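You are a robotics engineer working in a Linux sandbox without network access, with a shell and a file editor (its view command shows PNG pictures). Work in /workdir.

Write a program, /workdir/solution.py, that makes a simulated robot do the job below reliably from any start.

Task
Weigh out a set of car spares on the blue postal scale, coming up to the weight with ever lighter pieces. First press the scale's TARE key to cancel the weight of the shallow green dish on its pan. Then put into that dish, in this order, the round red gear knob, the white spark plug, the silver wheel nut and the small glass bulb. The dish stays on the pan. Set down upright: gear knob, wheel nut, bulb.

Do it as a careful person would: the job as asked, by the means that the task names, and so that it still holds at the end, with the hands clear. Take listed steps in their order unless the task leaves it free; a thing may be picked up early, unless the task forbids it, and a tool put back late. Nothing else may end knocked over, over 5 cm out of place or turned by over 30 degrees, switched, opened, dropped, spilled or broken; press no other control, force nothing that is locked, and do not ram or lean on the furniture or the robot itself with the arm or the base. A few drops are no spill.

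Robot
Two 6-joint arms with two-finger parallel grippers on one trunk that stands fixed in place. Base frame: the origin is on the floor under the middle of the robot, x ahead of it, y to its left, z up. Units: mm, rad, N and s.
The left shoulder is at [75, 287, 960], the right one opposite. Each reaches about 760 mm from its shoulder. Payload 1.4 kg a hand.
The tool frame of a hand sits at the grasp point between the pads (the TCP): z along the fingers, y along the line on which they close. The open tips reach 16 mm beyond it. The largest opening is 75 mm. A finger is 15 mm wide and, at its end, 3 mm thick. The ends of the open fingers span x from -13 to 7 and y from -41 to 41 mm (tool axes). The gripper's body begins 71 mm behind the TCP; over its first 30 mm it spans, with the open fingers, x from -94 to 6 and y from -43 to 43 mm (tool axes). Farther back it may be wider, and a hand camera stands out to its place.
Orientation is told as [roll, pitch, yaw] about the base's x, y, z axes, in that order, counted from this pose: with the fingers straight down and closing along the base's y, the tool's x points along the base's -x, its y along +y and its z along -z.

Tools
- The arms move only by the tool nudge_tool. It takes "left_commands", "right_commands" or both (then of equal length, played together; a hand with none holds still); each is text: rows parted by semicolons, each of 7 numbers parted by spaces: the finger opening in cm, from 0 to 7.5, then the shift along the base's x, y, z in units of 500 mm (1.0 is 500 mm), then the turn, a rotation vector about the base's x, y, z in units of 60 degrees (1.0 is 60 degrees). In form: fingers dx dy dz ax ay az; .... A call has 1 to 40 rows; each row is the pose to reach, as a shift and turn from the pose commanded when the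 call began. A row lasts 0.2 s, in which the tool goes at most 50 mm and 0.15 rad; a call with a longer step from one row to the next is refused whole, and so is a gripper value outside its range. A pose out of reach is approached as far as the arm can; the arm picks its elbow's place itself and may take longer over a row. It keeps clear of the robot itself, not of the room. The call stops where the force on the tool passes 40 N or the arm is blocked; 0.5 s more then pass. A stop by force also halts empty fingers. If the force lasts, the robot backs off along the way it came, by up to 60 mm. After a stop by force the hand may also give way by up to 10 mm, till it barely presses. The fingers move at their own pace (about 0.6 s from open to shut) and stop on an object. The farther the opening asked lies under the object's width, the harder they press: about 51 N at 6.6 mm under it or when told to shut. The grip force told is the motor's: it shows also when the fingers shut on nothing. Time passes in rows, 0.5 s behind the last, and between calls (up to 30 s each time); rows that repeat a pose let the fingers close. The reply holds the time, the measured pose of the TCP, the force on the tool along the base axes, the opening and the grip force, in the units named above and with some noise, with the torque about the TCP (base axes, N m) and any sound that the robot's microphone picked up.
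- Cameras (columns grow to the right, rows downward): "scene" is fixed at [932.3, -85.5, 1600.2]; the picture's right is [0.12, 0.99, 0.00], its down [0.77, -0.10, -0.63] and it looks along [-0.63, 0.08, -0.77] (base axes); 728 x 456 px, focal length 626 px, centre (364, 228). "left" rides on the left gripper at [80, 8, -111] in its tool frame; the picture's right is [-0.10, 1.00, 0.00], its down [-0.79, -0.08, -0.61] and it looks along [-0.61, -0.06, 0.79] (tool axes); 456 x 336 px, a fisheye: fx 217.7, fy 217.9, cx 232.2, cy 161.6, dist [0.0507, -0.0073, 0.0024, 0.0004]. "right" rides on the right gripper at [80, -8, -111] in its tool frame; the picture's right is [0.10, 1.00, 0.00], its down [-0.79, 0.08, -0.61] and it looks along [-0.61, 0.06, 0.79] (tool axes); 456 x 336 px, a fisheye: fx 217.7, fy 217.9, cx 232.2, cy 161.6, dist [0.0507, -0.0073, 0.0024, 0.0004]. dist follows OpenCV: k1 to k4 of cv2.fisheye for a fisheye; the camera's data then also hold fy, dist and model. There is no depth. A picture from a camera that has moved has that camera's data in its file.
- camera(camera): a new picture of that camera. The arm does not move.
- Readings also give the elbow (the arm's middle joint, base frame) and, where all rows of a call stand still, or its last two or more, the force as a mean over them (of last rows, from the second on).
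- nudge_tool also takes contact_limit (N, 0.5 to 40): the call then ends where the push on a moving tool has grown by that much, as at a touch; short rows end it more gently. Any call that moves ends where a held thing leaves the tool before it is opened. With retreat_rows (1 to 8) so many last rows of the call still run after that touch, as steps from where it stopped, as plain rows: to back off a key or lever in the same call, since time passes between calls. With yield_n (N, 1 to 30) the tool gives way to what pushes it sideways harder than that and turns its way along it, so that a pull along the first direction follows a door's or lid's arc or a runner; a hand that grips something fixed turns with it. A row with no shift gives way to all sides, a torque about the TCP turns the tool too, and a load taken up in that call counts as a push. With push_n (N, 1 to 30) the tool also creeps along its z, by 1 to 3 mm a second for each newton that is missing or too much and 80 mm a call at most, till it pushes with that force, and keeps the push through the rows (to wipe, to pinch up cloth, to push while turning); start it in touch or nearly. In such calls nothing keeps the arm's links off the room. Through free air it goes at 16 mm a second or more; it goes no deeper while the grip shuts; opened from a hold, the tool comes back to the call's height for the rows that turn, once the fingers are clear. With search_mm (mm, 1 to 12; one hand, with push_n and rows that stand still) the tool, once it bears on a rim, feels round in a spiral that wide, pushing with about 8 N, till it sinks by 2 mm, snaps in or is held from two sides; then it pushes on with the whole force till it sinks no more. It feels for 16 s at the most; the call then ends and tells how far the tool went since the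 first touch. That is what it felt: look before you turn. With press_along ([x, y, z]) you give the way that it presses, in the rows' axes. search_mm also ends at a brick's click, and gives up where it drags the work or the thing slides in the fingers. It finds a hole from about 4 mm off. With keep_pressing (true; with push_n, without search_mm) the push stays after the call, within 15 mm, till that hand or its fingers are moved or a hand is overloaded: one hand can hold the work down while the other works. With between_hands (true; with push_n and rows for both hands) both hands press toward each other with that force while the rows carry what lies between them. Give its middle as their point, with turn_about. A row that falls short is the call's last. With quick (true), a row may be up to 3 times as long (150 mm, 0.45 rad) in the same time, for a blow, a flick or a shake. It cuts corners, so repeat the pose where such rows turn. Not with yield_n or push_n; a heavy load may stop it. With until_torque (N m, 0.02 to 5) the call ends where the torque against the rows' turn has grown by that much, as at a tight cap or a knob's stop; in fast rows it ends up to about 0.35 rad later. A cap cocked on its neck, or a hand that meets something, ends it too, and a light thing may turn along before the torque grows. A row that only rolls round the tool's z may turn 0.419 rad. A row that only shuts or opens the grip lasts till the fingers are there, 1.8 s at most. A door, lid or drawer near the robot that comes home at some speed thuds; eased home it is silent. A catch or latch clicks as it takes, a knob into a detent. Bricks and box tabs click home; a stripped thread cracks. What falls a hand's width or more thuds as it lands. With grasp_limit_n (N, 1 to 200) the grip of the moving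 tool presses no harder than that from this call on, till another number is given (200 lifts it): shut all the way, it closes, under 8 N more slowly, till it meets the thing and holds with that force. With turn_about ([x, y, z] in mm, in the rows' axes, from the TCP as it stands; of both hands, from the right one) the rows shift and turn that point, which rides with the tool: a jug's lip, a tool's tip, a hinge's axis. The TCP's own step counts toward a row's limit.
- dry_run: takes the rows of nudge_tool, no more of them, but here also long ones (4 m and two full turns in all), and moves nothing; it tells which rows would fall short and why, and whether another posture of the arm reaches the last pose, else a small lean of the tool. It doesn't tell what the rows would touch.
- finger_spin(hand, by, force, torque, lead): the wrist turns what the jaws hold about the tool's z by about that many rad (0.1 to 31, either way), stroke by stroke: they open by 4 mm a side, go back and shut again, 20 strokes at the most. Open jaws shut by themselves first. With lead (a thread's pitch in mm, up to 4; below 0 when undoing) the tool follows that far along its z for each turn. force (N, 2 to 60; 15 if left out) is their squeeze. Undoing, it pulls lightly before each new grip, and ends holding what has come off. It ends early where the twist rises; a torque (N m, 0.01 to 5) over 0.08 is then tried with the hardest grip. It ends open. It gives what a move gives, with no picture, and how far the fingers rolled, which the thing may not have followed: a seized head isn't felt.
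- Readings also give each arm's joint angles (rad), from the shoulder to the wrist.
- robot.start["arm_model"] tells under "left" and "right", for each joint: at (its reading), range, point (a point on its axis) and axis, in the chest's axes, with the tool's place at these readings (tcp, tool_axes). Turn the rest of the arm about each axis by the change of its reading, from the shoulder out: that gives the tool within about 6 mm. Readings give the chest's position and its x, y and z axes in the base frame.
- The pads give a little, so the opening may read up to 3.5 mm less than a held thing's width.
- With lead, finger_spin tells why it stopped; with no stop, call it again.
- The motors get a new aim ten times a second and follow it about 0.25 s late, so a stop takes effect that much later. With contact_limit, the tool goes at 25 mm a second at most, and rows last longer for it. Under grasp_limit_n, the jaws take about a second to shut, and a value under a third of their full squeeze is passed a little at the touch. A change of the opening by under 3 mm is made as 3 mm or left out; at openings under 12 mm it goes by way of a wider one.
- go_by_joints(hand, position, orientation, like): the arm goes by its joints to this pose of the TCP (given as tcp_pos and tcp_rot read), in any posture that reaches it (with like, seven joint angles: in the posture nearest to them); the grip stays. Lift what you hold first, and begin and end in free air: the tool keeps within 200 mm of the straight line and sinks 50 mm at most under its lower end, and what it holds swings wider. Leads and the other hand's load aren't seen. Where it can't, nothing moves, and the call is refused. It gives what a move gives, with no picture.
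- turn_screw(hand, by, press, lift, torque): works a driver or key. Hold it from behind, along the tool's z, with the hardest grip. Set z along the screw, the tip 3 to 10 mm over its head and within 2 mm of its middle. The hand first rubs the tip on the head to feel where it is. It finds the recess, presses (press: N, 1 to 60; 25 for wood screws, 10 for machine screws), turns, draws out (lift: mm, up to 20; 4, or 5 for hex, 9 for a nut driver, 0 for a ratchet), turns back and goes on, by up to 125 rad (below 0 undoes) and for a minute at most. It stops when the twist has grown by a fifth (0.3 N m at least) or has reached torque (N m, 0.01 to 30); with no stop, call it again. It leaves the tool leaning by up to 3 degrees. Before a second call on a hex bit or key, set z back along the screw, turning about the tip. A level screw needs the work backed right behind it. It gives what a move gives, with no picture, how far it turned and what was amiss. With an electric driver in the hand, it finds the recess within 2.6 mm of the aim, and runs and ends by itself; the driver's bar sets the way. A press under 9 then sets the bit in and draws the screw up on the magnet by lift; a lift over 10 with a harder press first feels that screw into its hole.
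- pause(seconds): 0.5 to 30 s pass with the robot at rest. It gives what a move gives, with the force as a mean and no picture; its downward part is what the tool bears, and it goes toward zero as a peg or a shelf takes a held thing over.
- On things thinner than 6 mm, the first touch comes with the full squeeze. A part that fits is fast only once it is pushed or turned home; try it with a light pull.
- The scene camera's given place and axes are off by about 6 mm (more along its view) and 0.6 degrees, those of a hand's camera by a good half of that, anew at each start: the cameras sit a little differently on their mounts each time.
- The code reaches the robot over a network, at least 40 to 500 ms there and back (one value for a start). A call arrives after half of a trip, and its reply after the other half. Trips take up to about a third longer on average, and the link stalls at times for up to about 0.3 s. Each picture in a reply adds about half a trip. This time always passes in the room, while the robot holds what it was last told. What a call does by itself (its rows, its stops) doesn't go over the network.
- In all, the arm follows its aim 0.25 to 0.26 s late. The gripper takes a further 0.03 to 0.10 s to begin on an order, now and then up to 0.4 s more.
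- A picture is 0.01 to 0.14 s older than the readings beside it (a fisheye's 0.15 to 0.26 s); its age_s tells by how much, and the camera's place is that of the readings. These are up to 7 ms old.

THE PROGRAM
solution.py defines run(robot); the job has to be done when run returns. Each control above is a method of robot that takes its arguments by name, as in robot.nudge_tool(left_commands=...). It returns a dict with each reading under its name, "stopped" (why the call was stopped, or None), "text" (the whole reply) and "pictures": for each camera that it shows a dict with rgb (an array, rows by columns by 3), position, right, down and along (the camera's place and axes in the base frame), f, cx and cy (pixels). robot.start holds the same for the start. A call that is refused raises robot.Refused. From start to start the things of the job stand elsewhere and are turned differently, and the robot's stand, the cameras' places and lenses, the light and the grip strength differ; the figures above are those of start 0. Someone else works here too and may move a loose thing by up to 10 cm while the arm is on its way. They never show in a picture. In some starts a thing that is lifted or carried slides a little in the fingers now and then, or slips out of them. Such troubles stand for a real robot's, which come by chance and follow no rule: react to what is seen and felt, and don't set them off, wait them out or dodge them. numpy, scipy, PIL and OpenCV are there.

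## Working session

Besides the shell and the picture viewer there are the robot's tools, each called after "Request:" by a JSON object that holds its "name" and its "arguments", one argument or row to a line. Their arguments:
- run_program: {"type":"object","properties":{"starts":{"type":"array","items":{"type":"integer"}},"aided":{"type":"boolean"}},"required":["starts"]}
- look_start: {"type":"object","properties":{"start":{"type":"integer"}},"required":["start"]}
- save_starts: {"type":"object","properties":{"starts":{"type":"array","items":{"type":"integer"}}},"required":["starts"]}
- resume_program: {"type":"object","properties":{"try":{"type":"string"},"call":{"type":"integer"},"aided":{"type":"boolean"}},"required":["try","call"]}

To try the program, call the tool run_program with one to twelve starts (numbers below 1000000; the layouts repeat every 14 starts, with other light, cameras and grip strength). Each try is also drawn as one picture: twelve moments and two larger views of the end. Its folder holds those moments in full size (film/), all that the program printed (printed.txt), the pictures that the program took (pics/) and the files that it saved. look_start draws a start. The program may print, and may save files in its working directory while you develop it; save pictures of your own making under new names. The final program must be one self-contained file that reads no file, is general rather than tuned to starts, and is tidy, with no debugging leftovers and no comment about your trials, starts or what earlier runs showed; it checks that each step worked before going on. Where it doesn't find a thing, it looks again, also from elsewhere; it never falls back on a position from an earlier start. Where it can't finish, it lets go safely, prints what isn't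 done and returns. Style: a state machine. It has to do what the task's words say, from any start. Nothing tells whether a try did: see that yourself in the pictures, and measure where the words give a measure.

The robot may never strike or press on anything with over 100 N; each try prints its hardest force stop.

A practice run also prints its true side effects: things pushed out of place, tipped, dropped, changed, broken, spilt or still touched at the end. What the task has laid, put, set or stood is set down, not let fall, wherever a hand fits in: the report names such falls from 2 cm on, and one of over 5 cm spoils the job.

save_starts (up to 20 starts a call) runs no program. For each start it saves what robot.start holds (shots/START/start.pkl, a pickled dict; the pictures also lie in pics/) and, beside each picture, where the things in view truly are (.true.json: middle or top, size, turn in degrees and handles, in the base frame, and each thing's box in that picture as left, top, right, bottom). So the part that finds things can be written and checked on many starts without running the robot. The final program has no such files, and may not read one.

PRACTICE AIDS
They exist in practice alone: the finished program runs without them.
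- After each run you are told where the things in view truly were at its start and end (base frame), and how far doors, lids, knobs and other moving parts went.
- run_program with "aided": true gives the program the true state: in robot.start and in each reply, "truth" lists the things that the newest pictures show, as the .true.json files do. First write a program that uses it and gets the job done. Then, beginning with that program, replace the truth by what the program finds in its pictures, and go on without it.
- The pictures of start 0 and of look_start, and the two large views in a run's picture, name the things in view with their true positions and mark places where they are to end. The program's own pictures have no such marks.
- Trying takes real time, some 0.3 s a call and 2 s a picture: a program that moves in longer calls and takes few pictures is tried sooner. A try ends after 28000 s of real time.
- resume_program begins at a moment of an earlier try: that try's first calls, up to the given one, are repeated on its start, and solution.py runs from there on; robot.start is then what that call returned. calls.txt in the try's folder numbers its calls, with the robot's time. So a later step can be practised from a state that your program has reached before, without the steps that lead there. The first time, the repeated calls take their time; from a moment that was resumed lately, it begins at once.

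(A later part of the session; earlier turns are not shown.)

```bash
cd /workdir && cat src/c_arm.py src/d_plan.py
```

```text
# ---------------------------------------------------------------- the arms

OPEN = 75.0
JOINTS = [0, 1, 3, 4, 5, 6]
JOINT_PLAY = np.array([4, 14, 9, 6, 5, 6]) / 1000   # by which friction makes a joint trail
# Sections of a finger: tool z, tool x of its back edge, thickness. Its front edge is at x = 6.
FINGER = np.array([(15.5, -2, 3), (12, -9, 3), (6, -12, 4.5), (-3, -18, 6), (-16, -28, 10),
                   (-30, -39, 16), (-45, -52, 22), (-60, -70, 25)])
# Spheres (x, y, z, radius) round the gripper's body, the wrist, and the camera on its stalk.
HAND_BODY = np.array([(x, y, -85, 24) for x in (-14, -76) for y in (-45, 0, 45)]
                     + [(-44, 0, -135, 42), (-44, 0, -190, 55), (20, 0, -125, 16),
                        (55, 0, -125, 16), (92, 0, -117, 26)], float)


def finger_points(opening, side):
    return np.array([(x, side * (opening / 2 + out), z) for z, back, thick in FINGER
                     for x in (back, 6) for out in (0, thick)])


def hand_spheres(opening):
    fingers = [(x, side * (opening + thick) / 2, z, thick / 2) for z, back, thick in FINGER
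               for x in (back + thick / 3, 6 - thick / 3) for side in (-1, 1)]
    return np.vstack([fingers, HAND_BODY])


class Hindered(Exception):
    """A step did not go as planned."""


class Arm:
    """One arm: its kinematics, its moves and its camera.

    Poses given to it and told by it are true ones. It learns from pictures of things at
    known places by how much its readings are off.
    """

    def __init__(self, robot, side):
        self.robot, self.side = robot, side
        start, model = robot.start, robot.start["arm_model"][side]
        chest = Pose(np.array(start["chest position"]), np.array(start["chest axes"]).T)
        self.home = np.array(model["at"])[JOINTS]
        self.low, self.high = np.array(model["range"])[JOINTS].T
        self.pivots = chest.place(np.array(model["point"])[JOINTS])
        self.axes = unit(np.array(model["axis"])[JOINTS] @ chest.R.T)
        self.home_tool = chest.times(Pose(np.array(model["tcp"]), np.array(model["tool_axes"]).T))
        self.take(start)
        self.opening = OPEN
        self.lead = np.zeros(6)
        self.offset, self.twist = np.zeros(3), np.eye(3)
        self.doubt = np.diag(np.square([12, 12, 10, 4 * DEG, 4 * DEG, 4 * DEG, 1, 1, 1]))
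        self.landmark, self.last_fix = None, self.read
        self.mount = self.read.inverse().times(View(start["pictures"][side]).pose)
        self.tip_rays = {-1: [], 1: []}

    def take(self, reply):
        side = self.side
        self.q = np.array(reply[side + "_joint angles"])[JOINTS]
        self.width = reply[side + "_gripper_width"]
        self.read = Pose(np.array(reply[side + "_tcp_pos"]), Rotation.from_euler(
            "xyz", reply[side + "_tcp_rot"]).as_matrix() @ TOOL_DOWN)

    @property
    def pose(self):
        return Pose(self.read.p + self.offset, self.read.R @ self.twist)

    def outward(self, points):
        """The bearing of points from the shoulder."""
        return bearing(points - self.pivots[0])

    # -- kinematics, for many joint vectors at once

    def forward(self, q):
        """True tool positions and axes, and the Jacobians."""
        R, shift = np.tile(np.eye(3), (len(q), 1, 1)), np.zeros((len(q), 3))
        pivots, axes = [], []
        for pivot, axis, angle in zip(self.pivots, self.axes, (q - self.home).T):
            pivots.append(R @ pivot + shift)
            axes.append(R @ axis)
            R = R @ turn_about(axis, angle)
            shift = pivots[-1] - R @ pivot
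        p = R @ self.home_tool.p + shift
        columns = np.concatenate([np.cross(axes, p - np.array(pivots)), axes], -1)
        return p + self.offset, R @ (self.home_tool.R @ self.twist), columns.transpose(1, 2, 0)

    def inverse(self, p, R):
        """Joint vectors for these poses, and the room (rad) that each leaves to the limits."""
        q = np.tile(self.home, (len(p), 1))
        swing = self.outward(p - 100 * R[:, :, 2] - 44 * R[:, :, 0])
        heading = bearing(R[:, :, 1]) - np.pi / 2
        q[:, 0], q[:, 1:5], q[:, 5] = -swing, (0.9, 1.3, 0.4, np.pi / 2), wrap(heading - swing)
        weights = np.array([1, 1, 1, 200, 200, 200.0])
        miss, busy = np.zeros(len(p)), np.arange(len(p))
        for _ in range(16):
            at, axes, J = self.forward(q[busy])
            error = np.c_[p[busy] - at, turn_vector(R[busy] @ axes.transpose(0, 2, 1))] * weights
            miss[busy] = norm(error)
            Jt = J.transpose(0, 2, 1) * weights
            step = np.linalg.solve(Jt @ Jt.transpose(0, 2, 1) + 25 * np.eye(6),
                                   Jt @ error[..., None])[..., 0]
            step /= np.maximum(1, np.abs(step).max(1, keepdims=True) / 0.5)
            q[busy] = np.clip(q[busy] + step, self.low + [0, 0, 0.28, 0, 0, 0], self.high)
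            busy = busy[(miss[busy] > 0.05) & (np.abs(step).max(1) > 1e-4)]
            if not len(busy):
                break
        room = np.minimum(q - self.low - [0, 0, 0.28, 0, 0, 0], self.high - q).min(1)
        return q, np.where(miss < 0.5, room, -1.0)

    def joints_for(self, pose):
        q, room = self.inverse(pose.p[None], pose.R[None])
        if room[0] < 0.02:
            raise Hindered(f"a pose is out of the {self.side} arm's reach")
        return q[0]

    # -- moves

    def nudge(self, rows, **options):
        text = ";".join(" ".join(f"{value:.6f}" for value in [self.opening / 10, *row])
                        for row in rows)
        reply = self.robot.nudge_tool(**{self.side + "_commands": text}, **options)
        self.take(reply)
        return reply

    def follow(self, waypoints, pace):
        """Go through these joint vectors at so many mm a row, leading each joint by its play."""
        aims, at, lead = [self.q + self.lead], self.q, self.lead
        for q in waypoints:
            lead = np.where(np.abs(q - at) > 0.001, np.sign(q - at) * JOINT_PLAY, lead)
            p, R, _ = self.forward(np.linspace(aims[-1], q + lead, 9))
            turns = norm(turn_vector(R[1:] @ R[:-1].transpose(0, 2, 1)))
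            count = int(8 * max(norm(np.diff(p, axis=0)).max() / pace, turns.max() / 0.13)) + 1
            aims += list(np.linspace(aims[-1], q + lead, count + 1)[1:])
            at = q
        p, R, _ = self.forward(np.array(aims + aims[-1:]))
        for first in range(0, len(p) - 1, 40):
            part = slice(first + 1, first + 41)
            reply = self.nudge(np.c_[(p[part] - p[first]) / 500,
                                     turn_vector(R[part] @ R[first].T) / (60 * DEG)])
            if reply["stopped"] or "out of reach" in reply["text"]:
                self.lead = np.zeros(6)
                raise Hindered(reply["stopped"] or f"the {self.side} arm fell short")
        self.lead = np.clip(aims[-1] - self.q, -JOINT_PLAY, JOINT_PLAY)

    def move(self, pose, pace=35.0, tolerance=12.0):
        """Move, and move again as long as the hand has not got there."""
        for _ in range(4):
            self.follow([self.joints_for(pose)], pace)
            if norm(self.pose.p - pose.p) < tolerance:
                return

    def swung(self, q, height):
        """These joint angles, with the shoulder turned so that the hand rises by this much."""
        return q + np.eye(6)[1] * height / self.forward(q[None])[2][0, 2, 1]

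    def steer(self, lead, rows):
        """Shift the joints' aims, in so many rows, till they lead by this much."""
        aims = np.linspace(self.q + self.lead, self.q + lead, rows + 1)
        p, R, _ = self.forward(aims)
        reply = self.nudge(np.c_[(p - p[0]) / 500, turn_vector(R @ R[0].T) / (60 * DEG)][
            [*range(1, rows + 1), rows]])
        self.lead = aims[-1] - self.q

    def line_up(self, pose, height):
        """Go to where a swing of the shoulder down from this height would end at the pose."""
        q = self.swung(self.joints_for(pose), height)
        for _ in range(4):
            self.follow([q], pace=8)
            landing = self.swung(self.q, pose.p[2] - self.pose.p[2])
            if norm(self.forward(landing[None])[0][0] - pose.p) < 1.5:
                return

    def rise(self, height, pace=10):
        """Go straight up if the arm reaches so far, or else swing up."""
        q, room = self.inverse(self.pose.p[None] + height * UP, self.pose.R[None])
        self.follow([q[0] if room[0] > 0.05 else self.swung(self.q, height)], pace)

    def touch_down(self, pose, spare):
        """Come to rest at this pose, or up to so many mm under it.

        The last of the way is gone with the shoulder alone, so that the hand can only lag
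        behind because it is held up, and not because a joint turns back and sticks.
        """
        self.line_up(pose, 12)
        lead = self.lead.copy()
        lead[1] = JOINT_PLAY[1]
        self.steer(self.swung(self.q, pose.p[2] + 1 - self.pose.p[2]) - self.q + lead, 5)
        while self.pose.p[2] > pose.p[2] - spare:
            height = self.read.p[2]
            self.steer(self.swung(self.q, -7) - self.q + self.lead, 3)
            if height - self.read.p[2] < 2.5:
                return self.steer(np.zeros(6), 1)
        raise Hindered("the hand met nothing to rest on")

    def rests_on(self, level):
        """Take note that the fingertips touch this level."""
        tips = np.vstack([finger_points(self.width, side)[:8] for side in (-1, 1)])
        doubt = self.doubt + np.diag([1, 1, 4] + [DEG ** 2] * 3 + [0] * 3)
        gain = doubt[2] / (doubt[2, 2] + 0.3)
        self.offset = self.offset + gain[:3] * (level - self.pose.place(tips)[:, 2].min())
        self.doubt, self.last_fix = doubt - np.outer(gain, doubt[2]), self.read

    def set_fingers(self, opening, force=None):
        self.opening = opening
        options = {} if force is None else {"grasp_limit_n": force}
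        self.nudge(np.zeros((3, 6)), **options)

    # -- seeing

    def look(self):
        view = View(self.robot.camera(camera=self.side)["pictures"][self.side])
        view.pose = self.mount
        if self.width > OPEN - 2:
            self.calibrate_mount(view)
            view.pose = self.mount
        for side in (-1, 1):
            finger = finger_points(self.width, side)
            for first in range(0, len(finger) - 4, 4):
                view.free[view.cover(finger[first:first + 8])] = 0
        view.free[int(view.project([0, 0, -52])[1]):] = 0
        view.pose = self.pose.times(self.mount)
        return view

    def calibrate_mount(self, view):
        """Shift the camera on its mount so that it sees the open fingertips where they are."""
        tips = {side: np.array([5.2, side * 39.2, 16]) for side in (-1, 1)}
        weight, pull = np.eye(3) * 0.01, self.mount.p * 0.01
        for side, tip in tips.items():
            pixel = find_fingertip(view, tip)
            if pixel is not None and norm(pixel - view.project(tip)) < 13:
                self.tip_rays[side].append(view.rays(pixel))
            if self.tip_rays[side]:
                ray = unit(np.median(self.tip_rays[side], 0))
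                across = np.eye(3) - np.outer(ray, ray)
                weight, pull = weight + across, pull + across @ tip
        self.mount = Pose(np.linalg.solve(weight, pull), self.mount.R)

    def fix(self, view, known, spreads, fit):
        """Correct the hand's pose, and a body's place and yaw, by a picture of the body.

        The spreads tell how well the body's place (mm) and yaw are known beforehand, and
        fit(poses, covariance) gives the correction. Returns the body's pose, or None.
        """
        way = norm(self.read.p - self.last_fix.p) + 120 * norm(
            turn_vector(self.read.R @ self.last_fix.R.T))
        doubt = self.doubt + np.diag(np.square(
            [0.6 + 0.025 * way] * 3 + [(0.1 + 0.004 * way) * DEG] * 3 + [0.1, 0.1, 0.001]))
        if self.landmark is not known:
            doubt[6:], doubt[:, 6:] = 0, 0
            doubt[6:, 6:] = np.diag(np.square([spreads[0], spreads[0], spreads[1]]))
        hand = self.pose

        def poses(x):
            return (Pose(hand.p + x[:3], hand.R @ turn(x[3:6])).times(self.mount),
                    Pose(known.p + [x[6], x[7], 0], turn_about(UP, x[8]) @ known.R))

        state, doubt = fit(poses, doubt)
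        if state is None:
            return None
        self.offset, self.twist = self.offset + state[:3], self.twist @ turn(state[3:6])
        view.pose, self.landmark = poses(state)
        self.doubt, self.last_fix = (doubt + doubt.T) / 2, self.read
        return self.landmark


# ---------------------------------------------------------------- planning

UNFIT = 100.0       # a plan that costs this much is not to be carried out
LEANS = np.arange(-5, 7) * 7.5 * DEG
TRUNK = (Pose(np.array([78.0, 0.0, 855.0]), np.eye(3)), (135, 443, 52))


def box_gap(spheres, boxes):
    """The least gap between each set of spheres and boxes given as (pose, half sizes)."""
    gap = np.full(spheres.shape[:-2], 99.0)
    for pose, half in boxes:
        beyond = np.abs(pose.local(spheres[..., :3])) - half
        distance = norm(np.maximum(beyond, 0)) + np.minimum(beyond.max(-1), 0)
        gap = np.minimum(gap, (distance - spheres[..., 3]).min(-1))
    return gap


def sphere_gap(spheres, others):
    """The least gap between each set of spheres and the other spheres."""
    gap = np.full(spheres.shape[:-2], 99.0)
    for other in others:
        distance = norm(spheres[..., :3] - other[:3]) - other[3]
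        gap = np.minimum(gap, (distance - spheres[..., 3]).min(-1))
    return gap


def carried(spheres, p, R):
    """Spheres that are given in the tool's frame, for each of many poses of the tool."""
    centres = spheres[:, :3] @ R.transpose(0, 2, 1) + p[:, None]
    return np.concatenate([centres, np.broadcast_to(spheres[:, 3:], (*centres.shape[:2], 1))], -1)


def crowding(gap):
    return (np.maximum(15 - gap, 0) / 5) ** 2 + UNFIT * (gap < 2)


def strain(room):
    return (np.maximum(0.4 - room, 0) / 0.15) ** 2 + UNFIT * (room < 0.09)


class Surroundings:
    """What a hand has to keep clear of."""

    def __init__(self, dish, spheres):
        def box(centre, half):
            return Pose(dish.place(centre), dish.R), half

        self.spheres = spheres
        self.scale = [box((-28, 0, -30), (113, 86, 18)), box((0, 0, -30), (86, 101, 27))]
        self.walls = ([box((x, 0, 0), (3, 60, 9)) for x in (-82, 82)]
                      + [box((0, y, 0), (85, 3, 9)) for y in (-57, 57)])
        self.back_of_desk = [box((430, 0, 0), (300, 900, 45))]

    def gap(self, spheres, inside_dish=False):
        boxes = self.walls + ([] if inside_dish else self.scale)
        return np.minimum(box_gap(spheres, boxes), sphere_gap(spheres, self.spheres))

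    def hand_cost(self, spheres, level):
        """What speaks against working here, with the fingertips near this level."""
        body = spheres[:, -len(HAND_BODY):]
        gap = np.minimum(self.gap(spheres, level > TABLE), box_gap(body, [TRUNK] + self.scale))
        gap = np.minimum(gap, (body[..., 2] - body[..., 3]).min(1) - level)
        return crowding(gap) + 6 * ramp(box_gap(spheres, self.back_of_desk), 10, -40)


def tip_depth(R):
    """How far the fingertips reach below the TCP."""
    return np.max(-finger_points(0, 1) @ R[2])


@dataclass(eq=False)
class Grip:
    """A way of picking a thing up."""
    arm: Arm
    opening: float
    twist: float      # the hand's heading, counted from the thing's yaw
    lean: float
    cost: float = 0.0

    def hand(self, thing, level):
        """The hand's pose: the thing lies as deep between the pads as the level allows."""
        R = tool_axes(bearing(thing.R[:, 2] if thing.R[2, 2] < 0.9 else thing.R[:, 0])
                      + self.twist, self.lean)
        x = -1.5 + 3.2 * self.lean
        z = (tip_depth(R) - (thing.p[2] - level) - x * np.sin(self.lean)) / np.cos(self.lean)
        return Pose(thing.p - R @ ([x, 0, z] if z > 1 else [-4, 0, 1]), R)


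def find_grips(arm, kind, thing, level, surroundings):
    """The best grip of this arm for each lean and, on a lying thing, each way round."""
    standing = thing.R[2, 2] > 0.9
    twists = np.arange(0, 360, 180 if not standing else 15 if kind is KNOB else 30) * DEG
    leans = LEANS if kind.tilt_error(thing.R[:, 2]) > 0.5 else LEANS[LEANS > -0.2]
    best = {}
    for spare in (30, 20, 12):
        opening = min(OPEN, kind.width + spare + 2 * (kind is KNOB))
        grips = [Grip(arm, opening, twist, lean) for twist in twists for lean in leans]
        hands = [grip.hand(thing, level) for grip in grips]
        p, R = np.array([hand.p for hand in hands]), np.array([hand.R for hand in hands])
        (q, room), (_, above) = arm.inverse(p, R), arm.inverse(p + 20 * UP, R)
        costs = (strain(np.minimum(room, above)) + 0.4 * q[:, 5] ** 2 + (30 - spare) / 6
                 + surroundings.hand_cost(carried(hand_spheres(opening), p, R), level))
        for grip, cost in zip(grips, costs):
            on_corners = kind is NUT and standing and np.cos(6 * grip.twist) > 0
            grip.cost = cost + 6 * on_corners + abs((grip.lean - 8 * DEG) / (17 * DEG)) ** 3
            group = (grip.lean, 0 if standing else grip.twist)
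            if grip.cost < (best[group].cost if group in best else UNFIT):
                best[group] = grip
    return list(best.values())


@dataclass(eq=False)
class Setting:
    """A way of setting a gripped thing down."""
    grip: Grip
    hand: Pose
    level: float
    opening: float
    body: np.ndarray      # the thing's spheres
    spheres: np.ndarray   # these and the hand's
    cost: float


def find_settings(kind, grip, held, spots, surroundings, fits):
    """The best few ways of setting the held thing down, the right way up, at each spot."""
    arm, level, opening = grip.arm, spots[0, 2], kind.width + 14
    leans = np.arange(-38, 49) * DEG
    errors = kind.tilt_error(tool_axes(0.0, leans) @ held.R[:, 2])
    picks = np.unique(np.clip(errors.argmin() + np.array([-8, 0, 8]), 0, len(leans) - 1))
    picks = picks[errors[picks] < (20 if kind is NUT else 11) * DEG]
    spot, pick, twist = grid(np.arange(len(spots)), picks, np.arange(-60, 61, 15) * DEG)
    if not len(spot):
        return []
    R = tool_axes(arm.outward(spots[spot]) + twist, leans[pick])
    p = spots[spot] - R @ held.p
    p[:, 2] = level - (R[:, 2] @ np.vstack([held.place(kind.points), finger_points(0, 1)]).T).min(1)
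    body = carried(kind.spheres(held), p, R)
    costs = fits(body) + (errors[pick] / (3 * DEG)) ** 2 + twist ** 2 + grip.cost
    wrist = p - 150 * R[:, :, 2] - 44 * R[:, :, 0]
    costs[norm(wrist - arm.pivots[1]) > 620] = UNFIT
    keep = np.flatnonzero(costs < UNFIT)
    if not len(keep):
        return []
    spot, p, R, body, costs = spot[keep], p[keep], R[keep], body[keep], costs[keep]
    hand = carried(hand_spheres(opening), p, R)
    costs += strain(arm.inverse(p + 15 * UP, R)[1]) + surroundings.hand_cost(hand, level)
    return [(spot[k], Setting(grip, Pose(p[k], R[k]), level, opening, body[k],
                              np.vstack([body[k], hand[k]]), costs[k]))
            for k in np.flatnonzero(costs < UNFIT)]


def thin_out(settings, each=5):
    """The cheapest few of the (spot, setting) pairs for each spot."""
    kept = {}
    for spot, setting in sorted(settings, key=lambda pair: pair[1].cost):
        if len(kept.setdefault(spot, [])) < each:
            kept[spot].append(setting)
    return list(kept.values())


def arrange(choices):
    """The setting for the first thing that also leaves the best room for those that follow.

    For each thing, in order, choices holds its settings, in one list for each spot.
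    """
    plans = [(0.0, [])]
    for by_spot in filter(None, choices):
        settings = [setting for group in by_spot for setting in group]
        bounds = np.cumsum([0] + [len(group) for group in by_spot])
        spheres = np.array([setting.spheres for setting in settings])
        own, gaps, longer = np.array([setting.cost for setting in settings]), {}, []
        for cost, plan in plans:
            for earlier in plan:
                if earlier not in gaps:
                    gaps[earlier] = sphere_gap(spheres, earlier.body)
            costs = cost + own + sum(crowding(gaps[earlier]) for earlier in plan)
            best = [a + costs[a:b].argmin() for a, b in zip(bounds, bounds[1:])]
            best = sorted(best, key=costs.__getitem__)[:6 if plan else None]
            longer += [(costs[k], plan + [settings[k]]) for k in best]
        plans = sorted(longer, key=lambda entry: entry[0])[:120]
    return plans[0]


def hover(arm, pose, height):
    """A pose about this high over another, drawn toward the shoulder as far as reach demands."""
    inward = -attitude(arm.outward(pose.p))[:, 0]
    back, share = grid([0, 0.2, 0.4, -0.3, 0.7, -0.6, 1], [1, 0.7, 0.4])
    order = np.argsort(-share, kind="stable")
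    p = pose.p + height * share[order, None] * (UP + back[order, None] * inward)
    R = np.tile(pose.R, (len(p), 1, 1))
    fine = (arm.inverse(p, R)[1] > 0.07) & (box_gap(carried(HAND_BODY, p, R), [TRUNK]) > 0)
    if not fine.any():
        raise Hindered("there is no room over a place")
    return Pose(p[fine.argmax()], pose.R)


def route(arm, goal, spheres, surroundings, margin):
    """Joint waypoints to the goal, raised at the shoulder wherever something is in the way."""
    end = arm.joints_for(goal)
    line = np.linspace(arm.q, end, 15)
    rise = np.array([0, 1, 0, -1, 0, 0]) / arm.forward(line)[2][:, 2, 1:2]
    lifts = np.arange(0, 200, 8.0)
    lowest = arm.low + 0.02
    q = np.clip(line[:, None] + lifts[:, None] * rise[:, None], lowest, arm.high - 0.02)
    moved = carried(spheres, *arm.forward(q.reshape(-1, 6))[:2])
    gaps = np.min([surroundings.gap(moved), box_gap(moved, [TRUNK]) + margin - 4,
                   box_gap(moved, surroundings.back_of_desk) + margin,
                   (moved[..., 2] - moved[..., 3]).min(1) - TABLE], 0).reshape(len(line), -1)
    gaps = np.minimum.accumulate(gaps[:, ::-1], 1)[:, ::-1]
    share = np.linspace(0, 1, len(line))
    wanted = np.minimum(margin, np.minimum(gaps[0, 0] + 100 * share, gaps[-1, 0] + 100 * share[::-1]))
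    needed = np.minimum((gaps < wanted[:, None]).sum(1), len(lifts) - 1)
    steps = np.abs(np.subtract.outer(np.arange(len(line)), np.arange(len(line))))
    needed = np.max(needed - 2 * np.maximum(steps - 1, 0), 1)
    return [*q[np.arange(len(line)), needed][0 if needed[0] else 1:], *[end] * int(needed[-1] > 0)]
```

```bash
cd /workdir && cat src/e_job.py dev/hook.py
```

```text
# ---------------------------------------------------------------- the job

class GiveUp(Exception):
    """The job cannot be finished."""


class Job:
    """The state machine: each state is a method that returns the next one."""

    def __init__(self, robot):
        self.robot = robot
        self.arms = [Arm(robot, side) for side in ("left", "right")]
        self.arm = None           # the one at work; the other is parked
        self.dish = None
        self.things = {}          # where each spare is
        self.tared = False
        self.done = []            # the spares that are in the dish, in order
        self.choices = {}         # for each spare, its pose and the ways from there to the dish
        self.setting = None       # the plan for the spare in hand or next to be
        self.held = None          # its pose in the hand
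        self.tries = {}

    def run(self):
        state = self.survey
        while state:
            try:
                state = state()
            except (Hindered, self.robot.Refused) as trouble:
                print(f"{state.__name__}: {trouble}")
                state = self.recover
            except GiveUp as reason:
                print(f"Giving up: {reason}")
                state = self.finish

    # -- what is known

    @property
    def kind(self):
        return next((kind for kind in SPARES if kind not in self.done), None)

    def count(self, what, most):
        self.tries[what] = self.tries.get(what, 0) + 1
        if self.tries[what] > most:
            raise GiveUp(f"too many tries to {what}")
        return self.tries[what]

    def level_under(self, thing):
        return DISH_FLOOR if self.over_dish(thing.p) else TABLE

    def over_dish(self, points):
        return (np.abs(self.dish.local(points)[..., :2]) < DISH_INSIDE).all(-1)

    def over_table(self, points):
        x, y, _ = np.moveaxis(self.dish.local(points), -1, 0)
        beside_scale = (np.abs(y) > 100) | (np.abs(x + 28) > 115)
        return (x > -280) & (x < 200) & (np.abs(y) < 480) & beside_scale

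    def surroundings(self, without=None):
        return Surroundings(self.dish, [sphere for kind, pose in self.things.items()
                                        if kind is not without for sphere in kind.spheres(pose)])

    # -- seeing

    def find(self, view, kind, near=None, reach=130):
        """Look for a spare, on the table and in the dish; returns its pose or None."""
        free, best, likest = view.free.copy(), None, 0.55
        for other in (KNOB, PLUG, BULB) if kind is NUT else ():
            pose = self.find(view, other, near, reach + 40)
            if pose:
                free[view.cover(pose.place(other.points), 3)] = 0
        view.free, free = free, view.free
        for level, region in ((TABLE, self.over_table), (DISH_FLOOR, self.over_dish)):
            def allowed(points):
                return region(points) & (near is None or norm((points - near)[..., :2]) < reach)

            pose, score = search(view, kind, level, allowed)
            if score > likest:
                best, likest = pose, score
        view.free = free
        return best

    def locate(self, view, kind):
        """A spare's pose by the scene camera, or None."""
        pose = self.find(view, kind)
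        seen = fit_resting(view, kind, pose) if pose and kind is KNOB else None
        if seen:
            height = self.at_rest(kind, Pose(pose.p, seen.R)).p[2]
            return Pose(view.on_level(view.project(seen.p), height), seen.R)
        return pose

    def sight_dish(self):
        """Correct the working hand's pose by the dish; returns the view."""
        view = self.arm.look()
        free = view.free.copy()
        for kind, pose in self.things.items():
            pose = self.arm.pose.times(self.held) if self.held and kind is self.kind else pose
            for _, points in kind.pieces:
                view.free[view.cover(pose.place(points), 3)] = 0

        def fit(poses, covariance):
            starts = [np.zeros(len(covariance)), fit_sighting(
                view, aim_at_green(view, self.dish), poses, covariance, 0.1)[0]]
            state, covariance, share = max(
                (fit_outline(view, [DISH, DISPLAY], poses, covariance, (12, 8, 5, 3, 1.5, 1.5), x)
                 for x in starts), key=lambda result: result[2])
            print("dish", round(share, 2))
            return state if share > 0.5 else None, covariance

        seen = self.arm.fix(view, self.dish, (0.5, 0.4 * DEG), fit)
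        if seen is None:
            raise Hindered("the dish is not where it was")
        self.dish, view.free = seen, free
        return view

    def spot(self, view, reaches):
        """The pose at which the hand's camera shows the next spare, sought ever farther off."""
        kind, known = self.kind, self.things[self.kind]
        for reach in reaches:
            near = self.find(view, kind, known.p, reach) if reach else known
            seen = near and fit_resting(view, kind, near)
            if seen:
                return seen
        raise Hindered(f"the {kind.name} is not to be seen")

    def at_rest(self, kind, seen):
        """A spare's pose, with the height at which it rests there."""
        tilt = np.arccos(seen.R[2, 2].clip(-1, 1))
        _, height = min(kind.rests, key=lambda rest: abs(rest[0] - tilt))
        return Pose(np.r_[seen.p[:2], self.level_under(seen) + height], seen.R)

    def sight_thing(self):
        """Look at the next spare with the working hand; tells whether it has been moved."""
        arm, kind, known = self.arm, self.kind, self.things[self.kind]
        view, tracked = arm.look(), arm.landmark is known
        seen = self.spot(view, (0, 35, 150) if tracked and kind is not KNOB else (35, 150))
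        moved = (norm(seen.p - known.p) > (20 if tracked else 35)
                 or seen.R[:, 2] @ known.R[:, 2] < 0.9)
        if moved:
            known = self.at_rest(kind, seen)
        self.things[kind] = arm.fix(
            view, known, (20 if moved else 4, 30 * DEG), lambda poses, covariance: fit_sighting(
                view, seen, poses, covariance, 0.008 if kind is KNOB else 0.04))
        return moved

    def sight_held(self, view):
        """See how the spare lies in the fingers; tells whether it has slid."""
        hand = self.arm.pose
        seen = fit_held(view, self.kind, hand.times(self.held), hand.R[:, 1])
        if seen:
            seen = hand.inverse().times(seen)
            print("slid", (seen.p - self.held.p).round(1),
                  (turn_vector(seen.R @ self.held.R.T)[1] / DEG).round())

    # -- moving

    def travel(self, goal, arm=None):
        arm = arm or self.arm
        spheres, margin, pace = hand_spheres(OPEN), 30, 45
        if self.held:
            spheres = np.vstack([hand_spheres(arm.width), self.kind.spheres(self.held)])
            margin, pace = 20, 25
        arm.follow(route(arm, goal, spheres, self.surroundings(self.held and self.kind), margin),
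                   pace)

    def park(self, arm, x=330, y=330):
        goal = Pose(np.array([x, y if arm.side == "left" else -y, 1000.0]), TOOL_DOWN)
        if norm(arm.pose.p - goal.p) > 40:
            self.travel(goal, arm)

    def employ(self, arm):
        """Make this the working arm, and let it take its bearings from the dish if it is new."""
        self.park(next(other for other in self.arms if other is not arm))
        self.arm, arm.opening = arm, OPEN
        if arm.landmark is None:
            self.overlook_scale()

    def overlook_scale(self):
        """Go where the hand's camera sees the whole scale; returns that view."""
        arm = self.arm
        R = tool_axes(arm.outward(self.dish.p), np.arange(5, 36, 5) * DEG)
        p = self.dish.p - R @ [-105, 0, 145]
        k = np.argmax(arm.inverse(p, R)[1] > 0.2)
        self.travel(Pose(p[k], R[k]))
        return self.sight_dish()

    # -- the states

    def survey(self):
        """Find the dish and the spares with the scene camera."""
        attempt = self.count("find everything", 14)
        if attempt > 1:
            for arm in self.arms:
                self.park(arm, *((330, 330), (230, 520), (300, 140))[attempt % 3 - 2])
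        view = View(self.robot.camera(camera="scene")["pictures"]["scene"])
        dish = locate_dish(view)
        if dish is None:
            return self.survey
        if self.dish is None or norm(dish.p - self.dish.p) > 12:
            self.dish = dish
        missing = []
        for kind in SPARES[len(self.done):]:
            pose = self.locate(view, kind)
            if pose:
                self.things[kind] = pose
            else:
                missing.append(kind)
        if self.kind in missing:
            return self.survey
        return self.plan if self.tared else self.tare

    def tare(self):
        """Press the TARE key with shut fingers, and see that the display then shows zero."""
        force = (10, 18, 28, 30)[self.count("tare the scale", 4) - 1]
        arm, R = self.plan_key_press()
        self.employ(arm)

        def at_key():
            return Pose(self.dish.place(TARE_KEY) - R @ [4.5, 0, 0] + UP * (
                tip_depth(R) + (R @ [4.5, 0, 0])[2]) - (R @ [0, 0, 15.5]) * [1, 1, 0], R)

        self.travel(hover(arm, at_key(), 60))
        self.sight_dish()
        arm.opening = 0.0
        arm.move(at_key().shifted(15 * UP), pace=15)
        print("display", read_display(self.sight_dish(), self.dish))
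        arm.move(at_key().shifted(3 * UP), pace=6)
        arm.nudge(np.zeros((5, 6)), push_n=force, press_along=[0, 0, -1])
        arm.lead = np.zeros(6)
        arm.move(hover(arm, at_key(), 25), tolerance=4)
        self.robot.pause(seconds=2)
        text = (read_display(self.sight_dish(), self.dish)
                or read_display(self.overlook_scale(), self.dish))
        print("display", text)
        self.tared = text is not None and text < 48
        return self.plan if self.tared else self.tare

    def plan_key_press(self):
        key, options = self.dish.place(TARE_KEY), []
        twist, lean = grid(np.arange(-45, 46, 15) * DEG, np.arange(10, 41, 5) * DEG)
        for arm in self.arms:
            R = tool_axes(arm.outward(key) + twist, lean)
            p = key - R @ [4.5, 0, 15.5]
            gap = box_gap(carried(hand_spheres(0), p, R), self.surroundings().walls + [TRUNK])
            costs = (strain(arm.inverse(p + 30 * UP, R)[1]) + crowding(gap) + twist ** 2
                     + (lean / (20 * DEG)) ** 2)
            options += zip(costs, [arm] * len(R), R)
        cost, arm, R = min(options, key=lambda option: option[0])
        if cost >= UNFIT:
            raise GiveUp("the TARE key is out of reach")
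        return arm, R

    def dish_settings(self, kind, grip, held):
        x, y = grid(np.arange(-66, 67, 11), np.arange(-40, 41, 10))
        around = self.surroundings(kind)

        def fits(body):
            inside = DISH_INSIDE - np.abs(self.dish.local(body[..., :3])[..., :2]) - body[..., 3:]
            return crowding(np.minimum(inside.min((1, 2)) + 2, sphere_gap(body, around.spheres)))

        return find_settings(kind, grip, held, self.dish.place(np.c_[x, y, 0 * x]), around, fits)

    def table_settings(self, kind, grip, held):
        x, y = grid(np.arange(-130, 51, 45), [-290, -230, -170, 170, 230, 290])
        around = self.surroundings(kind)
        spots = self.dish.place(np.c_[x, y, np.full(len(x), TABLE - DISH_FLOOR)])
        return find_settings(kind, grip, held, spots, around,
                             lambda body: crowding(around.gap(body) - 25))

    def ways(self, kind, thing, settings):
        """Ways of taking a thing from this pose to one of the places that settings gives."""
        level, found = self.level_under(thing), []
        for arm in self.arms:
            for grip in find_grips(arm, kind, thing, level, self.surroundings(kind)):
                found += settings(kind, grip, grip.hand(thing, level).inverse().times(thing))
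        return thin_out(found)

    def later_choices(self):
        for kind in SPARES[len(self.done) + 1:]:
            if kind in self.things and kind not in self.choices:
                self.choices[kind] = self.ways(kind, self.things[kind], self.dish_settings)
        return [self.choices.get(kind) for kind in SPARES[len(self.done) + 1:]]

    def plan(self):
        """Choose arm, grip and place for the next spare."""
        kind = self.kind
        if kind is None:
            return self.finish
        if kind not in self.things:
            return self.survey
        self.count(f"plan for the {kind.name}", 14)
        direct = self.ways(kind, self.things[kind], self.dish_settings)
        if direct:
            self.setting = arrange([direct, *self.later_choices()])[1][0]
            return self.approach
        relays = [group[0] for group in self.ways(kind, self.things[kind], self.table_settings)]
        for self.setting in relays[:10]:
            grip, thing = self.setting.grip, self.things[kind]
            there = self.setting.hand.times(grip.hand(thing, self.level_under(thing)).inverse()).times(thing)
            if self.ways(kind, there, self.dish_settings):
                return self.approach
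        raise GiveUp(f"the {kind.name} is out of reach")

    def grip_pose(self):
        thing = self.things[self.kind]
        return self.setting.grip.hand(thing, self.level_under(thing))

    def approach(self):
        """Go over the spare and look at it; plan anew if it is not as the plan took it to be."""
        self.employ(self.setting.grip.arm)
        planned = self.grip_pose()
        self.travel(hover(self.arm, planned, 85))
        moved = self.sight_thing()
        if moved or norm(turn_vector(self.grip_pose().R @ planned.R.T)) > 12 * DEG:
            return self.plan
        return self.descend

    def descend(self):
        """Bring the open fingers round the spare, looking on the way."""
        arm, kind = self.arm, self.kind
        level = self.level_under(self.things[kind])
        arm.move(hover(arm, self.grip_pose(), 32 if kind is KNOB else 25), pace=20)
        if self.sight_thing():
            arm.move(hover(arm, arm.pose, 50))
            return self.plan
        arm.opening = self.setting.grip.opening
        for attempt in range(4):
            if kind is KNOB:
                arm.move(self.grip_pose(), pace=8, tolerance=1.5)
            else:
                arm.touch_down(self.grip_pose(), 20)
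                arm.rests_on(level)
            if self.sight_thing():
                arm.move(hover(arm, arm.pose, 70))
                return self.plan
            goal = self.grip_pose()
            miss = np.abs((arm.pose.p - goal.p) @ attitude(bearing(goal.R[:, 1])))
            print("miss", miss.round(1))
            if (miss < np.array([1.5 if kind is KNOB else 2.5, 3, 3]) + 0.5 * attempt).all():
                return self.close
        raise Hindered(f"the fingers do not line up with the {kind.name}")

    def close(self):
        """Grip the spare, and feel that it is between the pads."""
        arm, kind = self.arm, self.kind
        self.count(f"grip the {kind.name}", 6)
        arm.set_fingers(0.0, kind.force)
        print("width", arm.width)
        if not kind.width - 5 < arm.width < kind.width + 5:
            raise Hindered(f"the fingers closed to {arm.width:.0f} mm on the {kind.name}")
        self.held = arm.pose.inverse().times(self.things[kind])
        self.held.p[1] = 0
        return self.carry

    def check_hold(self):
        if self.arm.width < self.kind.width - 6:
            raise Hindered(f"the {self.kind.name} slipped out")

    def carry(self):
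        """Lift the spare and take it over its place."""
        arm, kind = self.arm, self.kind
        arm.rise(20)
        self.check_hold()
        self.travel(hover(arm, self.setting.hand, 40))
        self.check_hold()
        return self.set_down

    def set_down(self):
        """Lower the spare till it rests, let go and draw back."""
        arm, kind, setting = self.arm, self.kind, self.setting
        if setting.level > TABLE:
            self.sight_dish()
            arm.line_up(setting.hand, 14)
            self.sight_held(self.sight_dish())
        arm.touch_down(setting.hand, 12 if setting.level > TABLE else 25)
        print("rest", (arm.pose.p - setting.hand.p).round(1))
        self.check_hold()
        self.things[kind], self.held = arm.pose.times(self.held), None
        arm.set_fingers(setting.opening)
        arm.rise(20)
        arm.rise(22)
        return self.inspect

    def inspect(self):
        """See that the spare is in the dish, the right way up."""
        kind = self.kind
        view = self.arm.look()
        pose = self.things[kind] = self.at_rest(kind, self.spot(view, (0, 35, 80)[kind is KNOB:]))
        if self.over_dish(pose.p) and kind.tilt_error(pose.R[:, 2]) < 0.5:
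            self.done.append(kind)
        self.choices = {}
        return self.plan

    def recover(self):
        """Let go of what is held, draw back and look at everything again."""
        self.count("recover", 12)
        self.let_go()
        return self.survey

    def let_go(self):
        arm = self.arm
        if arm is None:
            return
        self.held = None
        if arm.opening == 0:
            arm.set_fingers(min(OPEN, arm.width + 14))
        if arm.pose.p[2] < TABLE + 110:
            arm.rise(TABLE + 120 - arm.pose.p[2])
        arm.opening = OPEN

    def finish(self):
        for arm in self.arms:
            self.park(arm)
        undone = ["tare"] * (not self.tared) + [k.name for k in SPARES if k not in self.done]
        print("Not done: " + ", ".join(undone) if undone else "Done.")


def run(robot):
    Job(robot).run()


# ======== DEV HOOK
import pickle as _pk, traceback as _tb, time as _tm
import builtins as _bi
_txt=open('trace.txt','w')
def _pr(*a): _bi.print(*a,file=_txt,flush=True)
def print(*a):
    _pr(*a)
    if len(a)==1: _bi.print(*a)
class _Spy:
    def __init__(s,r): s.r=r; s.start=r.start; s.Refused=r.Refused; s.log=[('start',{},r.start)]; s.job=None; s.t=0
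    def __getattr__(s,n):
        def f(**kw):
            r=getattr(s.r,n)(**kw); s.log.append((n,kw,r)); s.t=r.get('t',s.t)
            if n=='nudge_tool':
                ex=[l for l in r['text'].split('\n') if any(w in l for w in ('sound','reach','click','thud','heard'))]
                if r['stopped'] or ex: _pr(f'   [{len(s.log)-1}] stopped={r["stopped"]} {[e[:160] for e in ex]}')
            return r
        return f
_fo=fit_outline
def fit_outline(*a,**k):
    global _share
    r=_fo(*a,**k); _share=r[2]; return r
_fix=Arm.fix
def _fix2(self,view,known,*a):
    res=_fix(self,view,known,*a); S=self.robot
    S.log.append(('fix',dict(side=self.side,ok=res is not None,share=_share,pose=((res or known).p,(res or known).R),cam=(view.pose.p,view.pose.R),hand=(self.pose.p,self.pose.R),offset=self.offset,twist=turn_vector(self.twist),sd=np.sqrt(np.diag(self.doubt)),kind=S.job.kind and S.job.kind.name,dish=known is S.job.dish),None)); S.nfix=getattr(S,'nfix',0)
    return res
def _wrap(name):
    f=getattr(Job,name)
    def g(self):
        S=self.robot; _pr(f'[{sum(l[0] in ("nudge_tool","camera","pause") for l in S.log)}] t={S.t:.0f} {name} {self.kind.name if self.kind else ""}')
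        S.log.append(('state',dict(name=name,kind=self.kind and self.kind.name),None))
        r=f(self)
        if name=='plan' and self.setting and self.kind:
            s=self.setting; _pr(f'    {s.grip.arm.side} lean {s.grip.lean/DEG:.0f} twist {s.grip.twist/DEG:.0f} open {s.grip.opening:.0f} cost {s.grip.cost:.1f}/{s.cost:.1f} at {self.dish.local(s.body[:,:3].mean(0)).round()} thing {self.things[self.kind].p.round()}')
        return r
    g.__name__=name; setattr(Job,name,g)
def run(robot):
    Arm.fix=_fix2
    for n in STATES:
        if hasattr(Job,n) and not hasattr(getattr(Job,n),'_w'): _wrap(n); getattr(Job,n)._w=1
    S=_Spy(robot)
    try:
        S.job=Job(S); S.job.run()
    except Exception: _tb.print_exc()
    finally: _pk.dump(S.log,open('log.pkl','wb'))
STATES='survey seek tare plan approach descend close carry set_down inspect recover review finish'.split()
```

```bash
cd /workdir && cat dev/tr.sh dev/moves.py dev/calls.py dev/show.py dev/acc.py dev/acc2.py dev/lib.py dev/t_survey.py dev/t_plan.py dev/t_spot.py; ls; ls tries 2>/dev/null | tail -30
```

```text
#!/bin/bash
# compact trace
for d in runs/$1; do echo "== $d"; sed -E 's/^\[([0-9]+)\] t=[0-9]+ (\w+) .*/\1:\2/; s/ +/ /g; s/stopped=None//' $d/trace.txt | tr '\n' ' ' | sed -E 's/ ([0-9]+:plan)/\n\1/g' | head -${2:-40}; echo; done
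"""true moves of the spares between pictures"""
exec(open('dev/lib.py').read())
for run in sorted(sum((glob.glob('runs/'+a) for a in sys.argv[1:]),[])):
    log=pickle.load(open(run+'/log.pkl','rb')); n=0; last={}; st={'name':'','kind':''}; print('==',run)
    for name,kw,r in log:
        if name in('nudge_tool','camera','pause'): n+=1
        if name=='state': st=kw
        if name not in('camera','start'): continue
        for t in r.get('truth',[]):
            if 'centre' in t and t['name'] in [*NM.values(),'coin dish','postal scale']:
                s=np.array([*t['centre'],t['yaw'],t['tilt']]); l=last.get(t['name'])
                if l is not None and (np.abs(s-l[1])>[1,1,1,3,2]).any(): print(f"  {l[0]}-{n} {st['name']}/{(st['kind'] or '')[-4:]}: {t['name'][-4:]}",s.astype(int),(s-l[1]).astype(int))
                last[t['name']]=(n,s)
"""calls.py run range : readings by call"""
exec(open('dev/lib.py').read())
run=glob.glob(f'runs/{sys.argv[1]}')[0]; log=pickle.load(open(run+'/log.pkl','rb'))
sel=eval(sys.argv[2]); n=0
for name,kw,r in log:
    if name in('nudge_tool','camera','pause'): n+=1
    if n not in sel: continue
    if name=='state': print('--',kw['name'],kw['kind'])
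    if name=='nudge_tool':
        side='left' if 'left_commands' in kw else 'right'; rows=np.array([[float(v) for v in x.split()] for x in kw[side+'_commands'].split(';')])
        print(n,f"t={r['t']:.1f}",side[0],len(rows),'rows',rows[-1,1:4]*500,'pos',np.array(r[side+'_tcp_pos']),'F',np.array(r[side+'_force']),'w',r[side+'_gripper_width'],r[side+'_gripper_force'],{k:v for k,v in kw.items() if 'comm' not in k} or '',r['stopped'] or '')
    if name=='fix': print('    fix',kw['ok'],'dish' if kw['dish'] else kw['kind'],kw['pose'][0],'hand',kw['hand'][0],'off',kw['offset'],'tw',kw['twist']/DEG,'sd',kw['sd'][:3])
"""show.py run first last [cols] [scale] : hand pictures with the fitted outlines"""
exec(open('dev/lib.py').read())
run=glob.glob(f'runs/{sys.argv[1]}')[0]; log=pickle.load(open(run+'/log.pkl','rb'))
sel=eval(sys.argv[2]); cols=int(sys.argv[3]) if len(sys.argv)>3 else 4; z=float(sys.argv[4]) if len(sys.argv)>4 else 1
K={k.name:k for k in SPARES}; ims=[]; n=0; state=''
for i,(name,kw,r) in enumerate(log):
    if name=='state': state=kw['name']
    if name in('nudge_tool','camera','pause'): n+=1
    if name!='camera' or n not in sel: continue
    v=View(r['pictures'][kw['camera']]); im=cv2.resize(v.rgb.astype(np.uint8),(int(456*z),int(336*z)),interpolation=cv2.INTER_CUBIC); lab=f'{n} {state}'
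    fx=[]
    for l in log[i+1:]:
        if l[0]!='fix': break
        fx.append(l[1])
    lab+=' '+' '.join('%.2f'%f.get('share',0) for f in fx)
    for f in fx[-1:]:
        pieces=[DISH,DISPLAY] if f['dish'] else K[f['kind']].pieces; P=Pose(*f['pose']); C=Pose(*f['cam'])
        for a,b in (v.project(P.place(outline(v,C,pieces,P)[0]),C)+.5)*z:
            if 0<=a<456*z-1 and 0<=b<336*z-1: im[int(b),int(a)]=(0,255,255) if f['ok'] else (255,0,255)
    cv2.putText(im,lab,(2,12),0,0.45,(0,0,0),3);cv2.putText(im,lab,(2,12),0,0.45,(255,255,0),1)
    ims.append(im if kw['camera']=='scene' and 0 else im[:int(float(os.environ.get('H',240))*z)] if kw['camera']!='scene' else cv2.resize(v.rgb.astype(np.uint8),(int(456*z),int(float(os.environ.get('H',240))*z))))
sheet(ims,cols)
"""estimated vs true pose of the held thing at the dish looks"""
exec(open('dev/lib.py').read())
for run in sorted(sum((glob.glob('runs/'+a) for a in sys.argv[1:]),[])):
    log=pickle.load(open(run+'/log.pkl','rb')); D=true_dish({t['name']:t for t in log[0][2]['truth'] if 'centre' in t}); n=0; K={k.name:k for k in SPARES}; arms={s:Arm(Fake(log[0][2]),s) for s in('left','right')}
    for name,kw,r in log:
        if name in('nudge_tool','camera','pause'): n+=1
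        if name=='state': st=kw
        if name=='camera': T={t['name']:t for t in r['truth'] if 'centre' in t}
        if name=='nudge_tool':
            [a.take(r) for a in arms.values()]
            if st['name']=='close': held=arm.pose.inverse().times(thing); held.p[1]=0; tw0=turn_vector(arm.twist)/DEG; off0=arm.offset
        if name=='fix':
            arm=arms[kw['side']]; arm.offset,arm.twist=kw['offset'],turn(kw['twist'])
            if not kw['dish']: thing=Pose(*kw['pose'])
            elif st['name']=='set_down' and NM[st['kind']] in T:
                k=K[st['kind']]; est=arm.pose.times(held); c=Pose(*kw['pose']).local(est.place(UP*sum(k.ends)/2)); t=T[NM[k.name]]
                print(run[5:],n,k.name[-4:],'true-est',D.local(t['centre'])-c,'tilt',t['tilt'],'est %.0f'%(k.tilt_error(est.R[:,2])/DEG),'held',held.p,'off',off0,arm.offset,'tw',tw0,kw['twist']/DEG)
exec(open('dev/lib.py').read())
import builtins
def print(*a): pass
K={k.name:k for k in SPARES}
for run in sorted(sum((glob.glob('runs/'+a) for a in sys.argv[1:]),[])):
    for n,st,kind,a,v,T,fx in replay(run):
        if st in('approach','descend') and fx and not fx[-1]['dish'] and kind!='gear knob':
            P=Pose(*fx[-1]['pose']); s=fit_resting(v,K[kind],P)
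            tips=np.vstack([finger_points(a.width, side)[:8] for side in (-1, 1)])
            if s: builtins.print(run[5:],n,kind[-4:],'range+ %.1f dz %.1f'%(norm(s.p-v.pose.p)-norm(P.p-v.pose.p),s.p[2]-P.p[2]),'tipz %.1f offz %.1f'%(a.pose.place(tips)[:,2].min()-780,a.offset[2]),'tw',turn_vector(a.twist)/DEG,'mount',a.mount.p)
import sys,pickle,json,time,glob,os
exec(''.join(open(f).read() for f in sorted(glob.glob('/workdir/src/[a-e]_*.py'))))
from PIL import Image
np.set_printoptions(suppress=True,linewidth=200,precision=1)
NM={'gear knob':'gear knob','spark plug':'spark plug','wheel nut':'wheel nut','bulb':'tail lamp bulb'}
def tr(n):
    d=json.load(open(f'shots/{n}/pics/000_scene.true.json'))
    d=d if isinstance(d,list) else d['things']
    return {t['name']:t for t in d if 'centre' in t}
def true_pose(k,T):
    t=T[NM[k.name]]; tilt,h=k.rests[0]; yaw=t['yaw']*DEG+{'spark plug':-np.pi/2,'bulb':np.pi/2}.get(k.name,0)
    R=attitude(yaw,tilt); p=np.array([*t['centre'][:2],TABLE+h])
    if tilt: p=p-R[:,2]*sum(k.ends)/2
    return Pose(p,R)
def true_dish(T): return Pose(np.array([*T['coin dish']['centre'][:2],DISH_FLOOR]),attitude(T['coin dish']['yaw']*DEG))
def overlay(v,pieces,pose,half,out=300,img=None,cam=None,label='',at=None):
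    cam=cam or v.pose
    c=v.project(pose.p if at is None else at,cam); z=out/(2*half)
    M=np.array([[z,0,out/2-z*c[0]],[0,z,out/2-z*c[1]]])
    im=cv2.warpAffine((v.rgb if img is None else np.dstack([img*255]*3)).astype(np.uint8),M,(out,out),flags=cv2.INTER_CUBIC)
    if pieces:
        P,N,K=outline(v,cam,pieces,pose); uv=v.project(pose.place(P),cam)
        s,cl=find_edges(v,uv,N,np.array([c for c,_ in pieces])[K],1.5)
        for (a,b),ss,cc in zip(uv@M[:,:2].T+M[:,2],s,cl):
            if 1<=a<out-1 and 1<=b<out-1: im[int(b):int(b)+2,int(a):int(a)+2]=(0,255,255) if cc>.5 and abs(ss)<1 else (255,0,255)
    cv2.putText(im,label,(2,12),0,0.42,(0,0,0),3);cv2.putText(im,label,(2,12),0,0.42,(255,255,0),1)
    return im
def sheet(ims,cols,f='pics/m.png'):
    ims=list(ims); ims+=[0*ims[0]]*(-len(ims)%cols)
    Image.fromarray(np.vstack([np.hstack(ims[i:i+cols]) for i in range(0,len(ims),cols)])).save(f)
class Fake:
    def __init__(s,st): s.start=st; s.pic=None
    def camera(s,camera): return s.pic
def replay(run):
    """yield (n,state,kind,arm,view,truth,fixes) for each hand picture, with the estimate that the run had after it"""
    log=pickle.load(open(run+'/log.pkl','rb')); F=Fake(log[0][2]); arms={s:Arm(F,s) for s in('left','right')}; n=0; st={'name':'','kind':''}
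    for i,(name,kw,r) in enumerate(log):
        if name in('nudge_tool','camera','pause'): n+=1
        if name=='state': st=kw
        if name=='nudge_tool': [a.take(r) for a in arms.values()]
        if name=='camera' and kw['camera']!='scene':
            a=arms[kw['camera']]; fx=[]
            for l in log[i+1:]:
                if l[0]!='fix': break
                fx.append(l[1])
            if fx: a.offset,a.twist=fx[-1]['offset'],turn(fx[-1]['twist'])
            F.pic=r
            yield n,st['name'],st['kind'],a,a.look(),{t['name']:t for t in r.get('truth',[]) if 'centre' in t},fx
"""scene-camera finding on shots and logged scene pictures"""
exec(open('dev/lib.py').read())
import builtins
def print(*a): pass
def cases():
    for n in range(20):
        st=pickle.load(open(f'shots/{n}/start.pkl','rb')); yield f'shot{n}',st,st['pictures']['scene'],tr(n)
    for run in sorted(sum((glob.glob('runs/'+a) for a in sys.argv[1:]),[])):
        log=pickle.load(open(run+'/log.pkl','rb')); n=k=0
        for name,kw,r in log:
            if name in('nudge_tool','camera','pause'): n+=1
            if name=='camera' and kw['camera']=='scene' and n>1 and k<3:
                k+=1; yield f'{run[5:]} {n}',log[0][2],r['pictures']['scene'],{t['name']:t for t in r['truth'] if 'centre' in t}
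E={k:[] for k in SPARES}
for name,st,pic,T in cases():
    job=Job(Fake(st)); v=View(pic); job.dish=locate_dish(v)
    if job.dish is None: builtins.print(name,'NO DISH'); continue
    D=true_dish(T if 'coin dish' in T else {t['name']:t for t in st['truth'] if 'centre' in t})
    for k in SPARES:
        if NM[k.name] not in T: continue
        p=job.locate(v,k); t=true_pose(k,T); t.p[2]+=39*(T[NM[k.name]]['centre'][2]>815)
        if p is None: builtins.print(name,k.name,'none'); continue
        e=job.dish.local(p.p)-D.local(t.p); E[k].append(e)
        if norm(e)>10 or p.R[:,2]@t.R[:,2]<.96: builtins.print(name,k.name,e,np.degrees(np.arccos(p.R[:,2]@t.R[:,2])).round())
for k in E: builtins.print(k.name,np.mean(E[k],0),np.std(E[k],0))
exec(open('dev/lib.py').read())
class Rb: pass
for n in map(int,sys.argv[1:]):
    rb=Rb(); rb.start=pickle.load(open(f'shots/{n}/start.pkl','rb')); T=tr(n); J=Job(rb); J.dish=true_dish(T); J.things={k:true_pose(k,T) for k in SPARES}
    t0=time.time(); a,R=J.plan_key_press(); s=f'{n} key {a.side[0]} {np.arccos(-R[2,2])/DEG:.0f} |'
    for k in SPARES:
        try: J.plan()
        except GiveUp as e: s+=str(e); break
        S=J.setting; g=S.grip; th=J.things[k]; J.things[k]=S.hand.times(g.hand(th,TABLE).inverse()).times(th); J.done.append(k); J.choices={}
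        s+=f" {g.arm.side[0]} {g.lean/DEG:.0f}/{np.arccos(-S.hand.R[2,2])/DEG:.0f} o{g.opening:.0f} c{g.cost:.0f}/{S.cost:.0f} {J.dish.local(J.things[k].p)[:2].round()} h{(bearing(S.hand.R[:,1])-np.pi/2)/DEG:.0f}|"
    print(s,'%.0fs'%(time.time()-t0),flush=True)
"""t_spot.py KIND runs... : search+fit on logged hand pictures; shows the worst"""
exec(open('dev/lib.py').read())
import builtins
msgs=[]
def print(*a): msgs.append(a)
K=eval(sys.argv[1]); out=[]; N=int(os.environ.get('N',10))
for run in sorted(sum((glob.glob('runs/'+a) for a in sys.argv[2:]),[])):
    k=0; job=None
    for n,st,kind,a,v,T,fx in replay(run):
        if job is None: job=Job(a.robot); job.dish=true_dish({t['name']:t for t in a.robot.start['truth'] if 'centre' in t})
        if kind!=K.name or NM[kind] not in T or st in('set_down','carry','tare','lift'): continue
        c=np.array(T[NM[kind]]['centre'])
        if norm(c-v.pose.p)>260: continue
        k+=1
        if k>N: break
        msgs.clear(); g=job.find(v,K,c,60); p=g and fit_resting(v,K,g); sc=msgs[-1][1] if msgs else 0
        out.append((sc,overlay(v,K.pieces if p or g else None,p or g or Pose(c,np.eye(3)),{NUT:32,PLUG:62,BULB:40,KNOB:55}[K],200,label=f'{run[5:8]}_{run[14:]} {n} {"ok" if p else "NOFIT" if g else "NONE"} {sc:.2f} {p.R[2,2] if p else 0:.1f}',at=c)))
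out.sort(key=lambda o:o[0]); builtins.print(K.name,len(out),np.percentile([100*o[0] for o in out],[0,5,25,50,100])); sheet([o[1] for o in out[:int(os.environ.get('S',9))]],9)
__pycache__
build.sh
dev
pics
runs
shots
solution.py
src
start0
```

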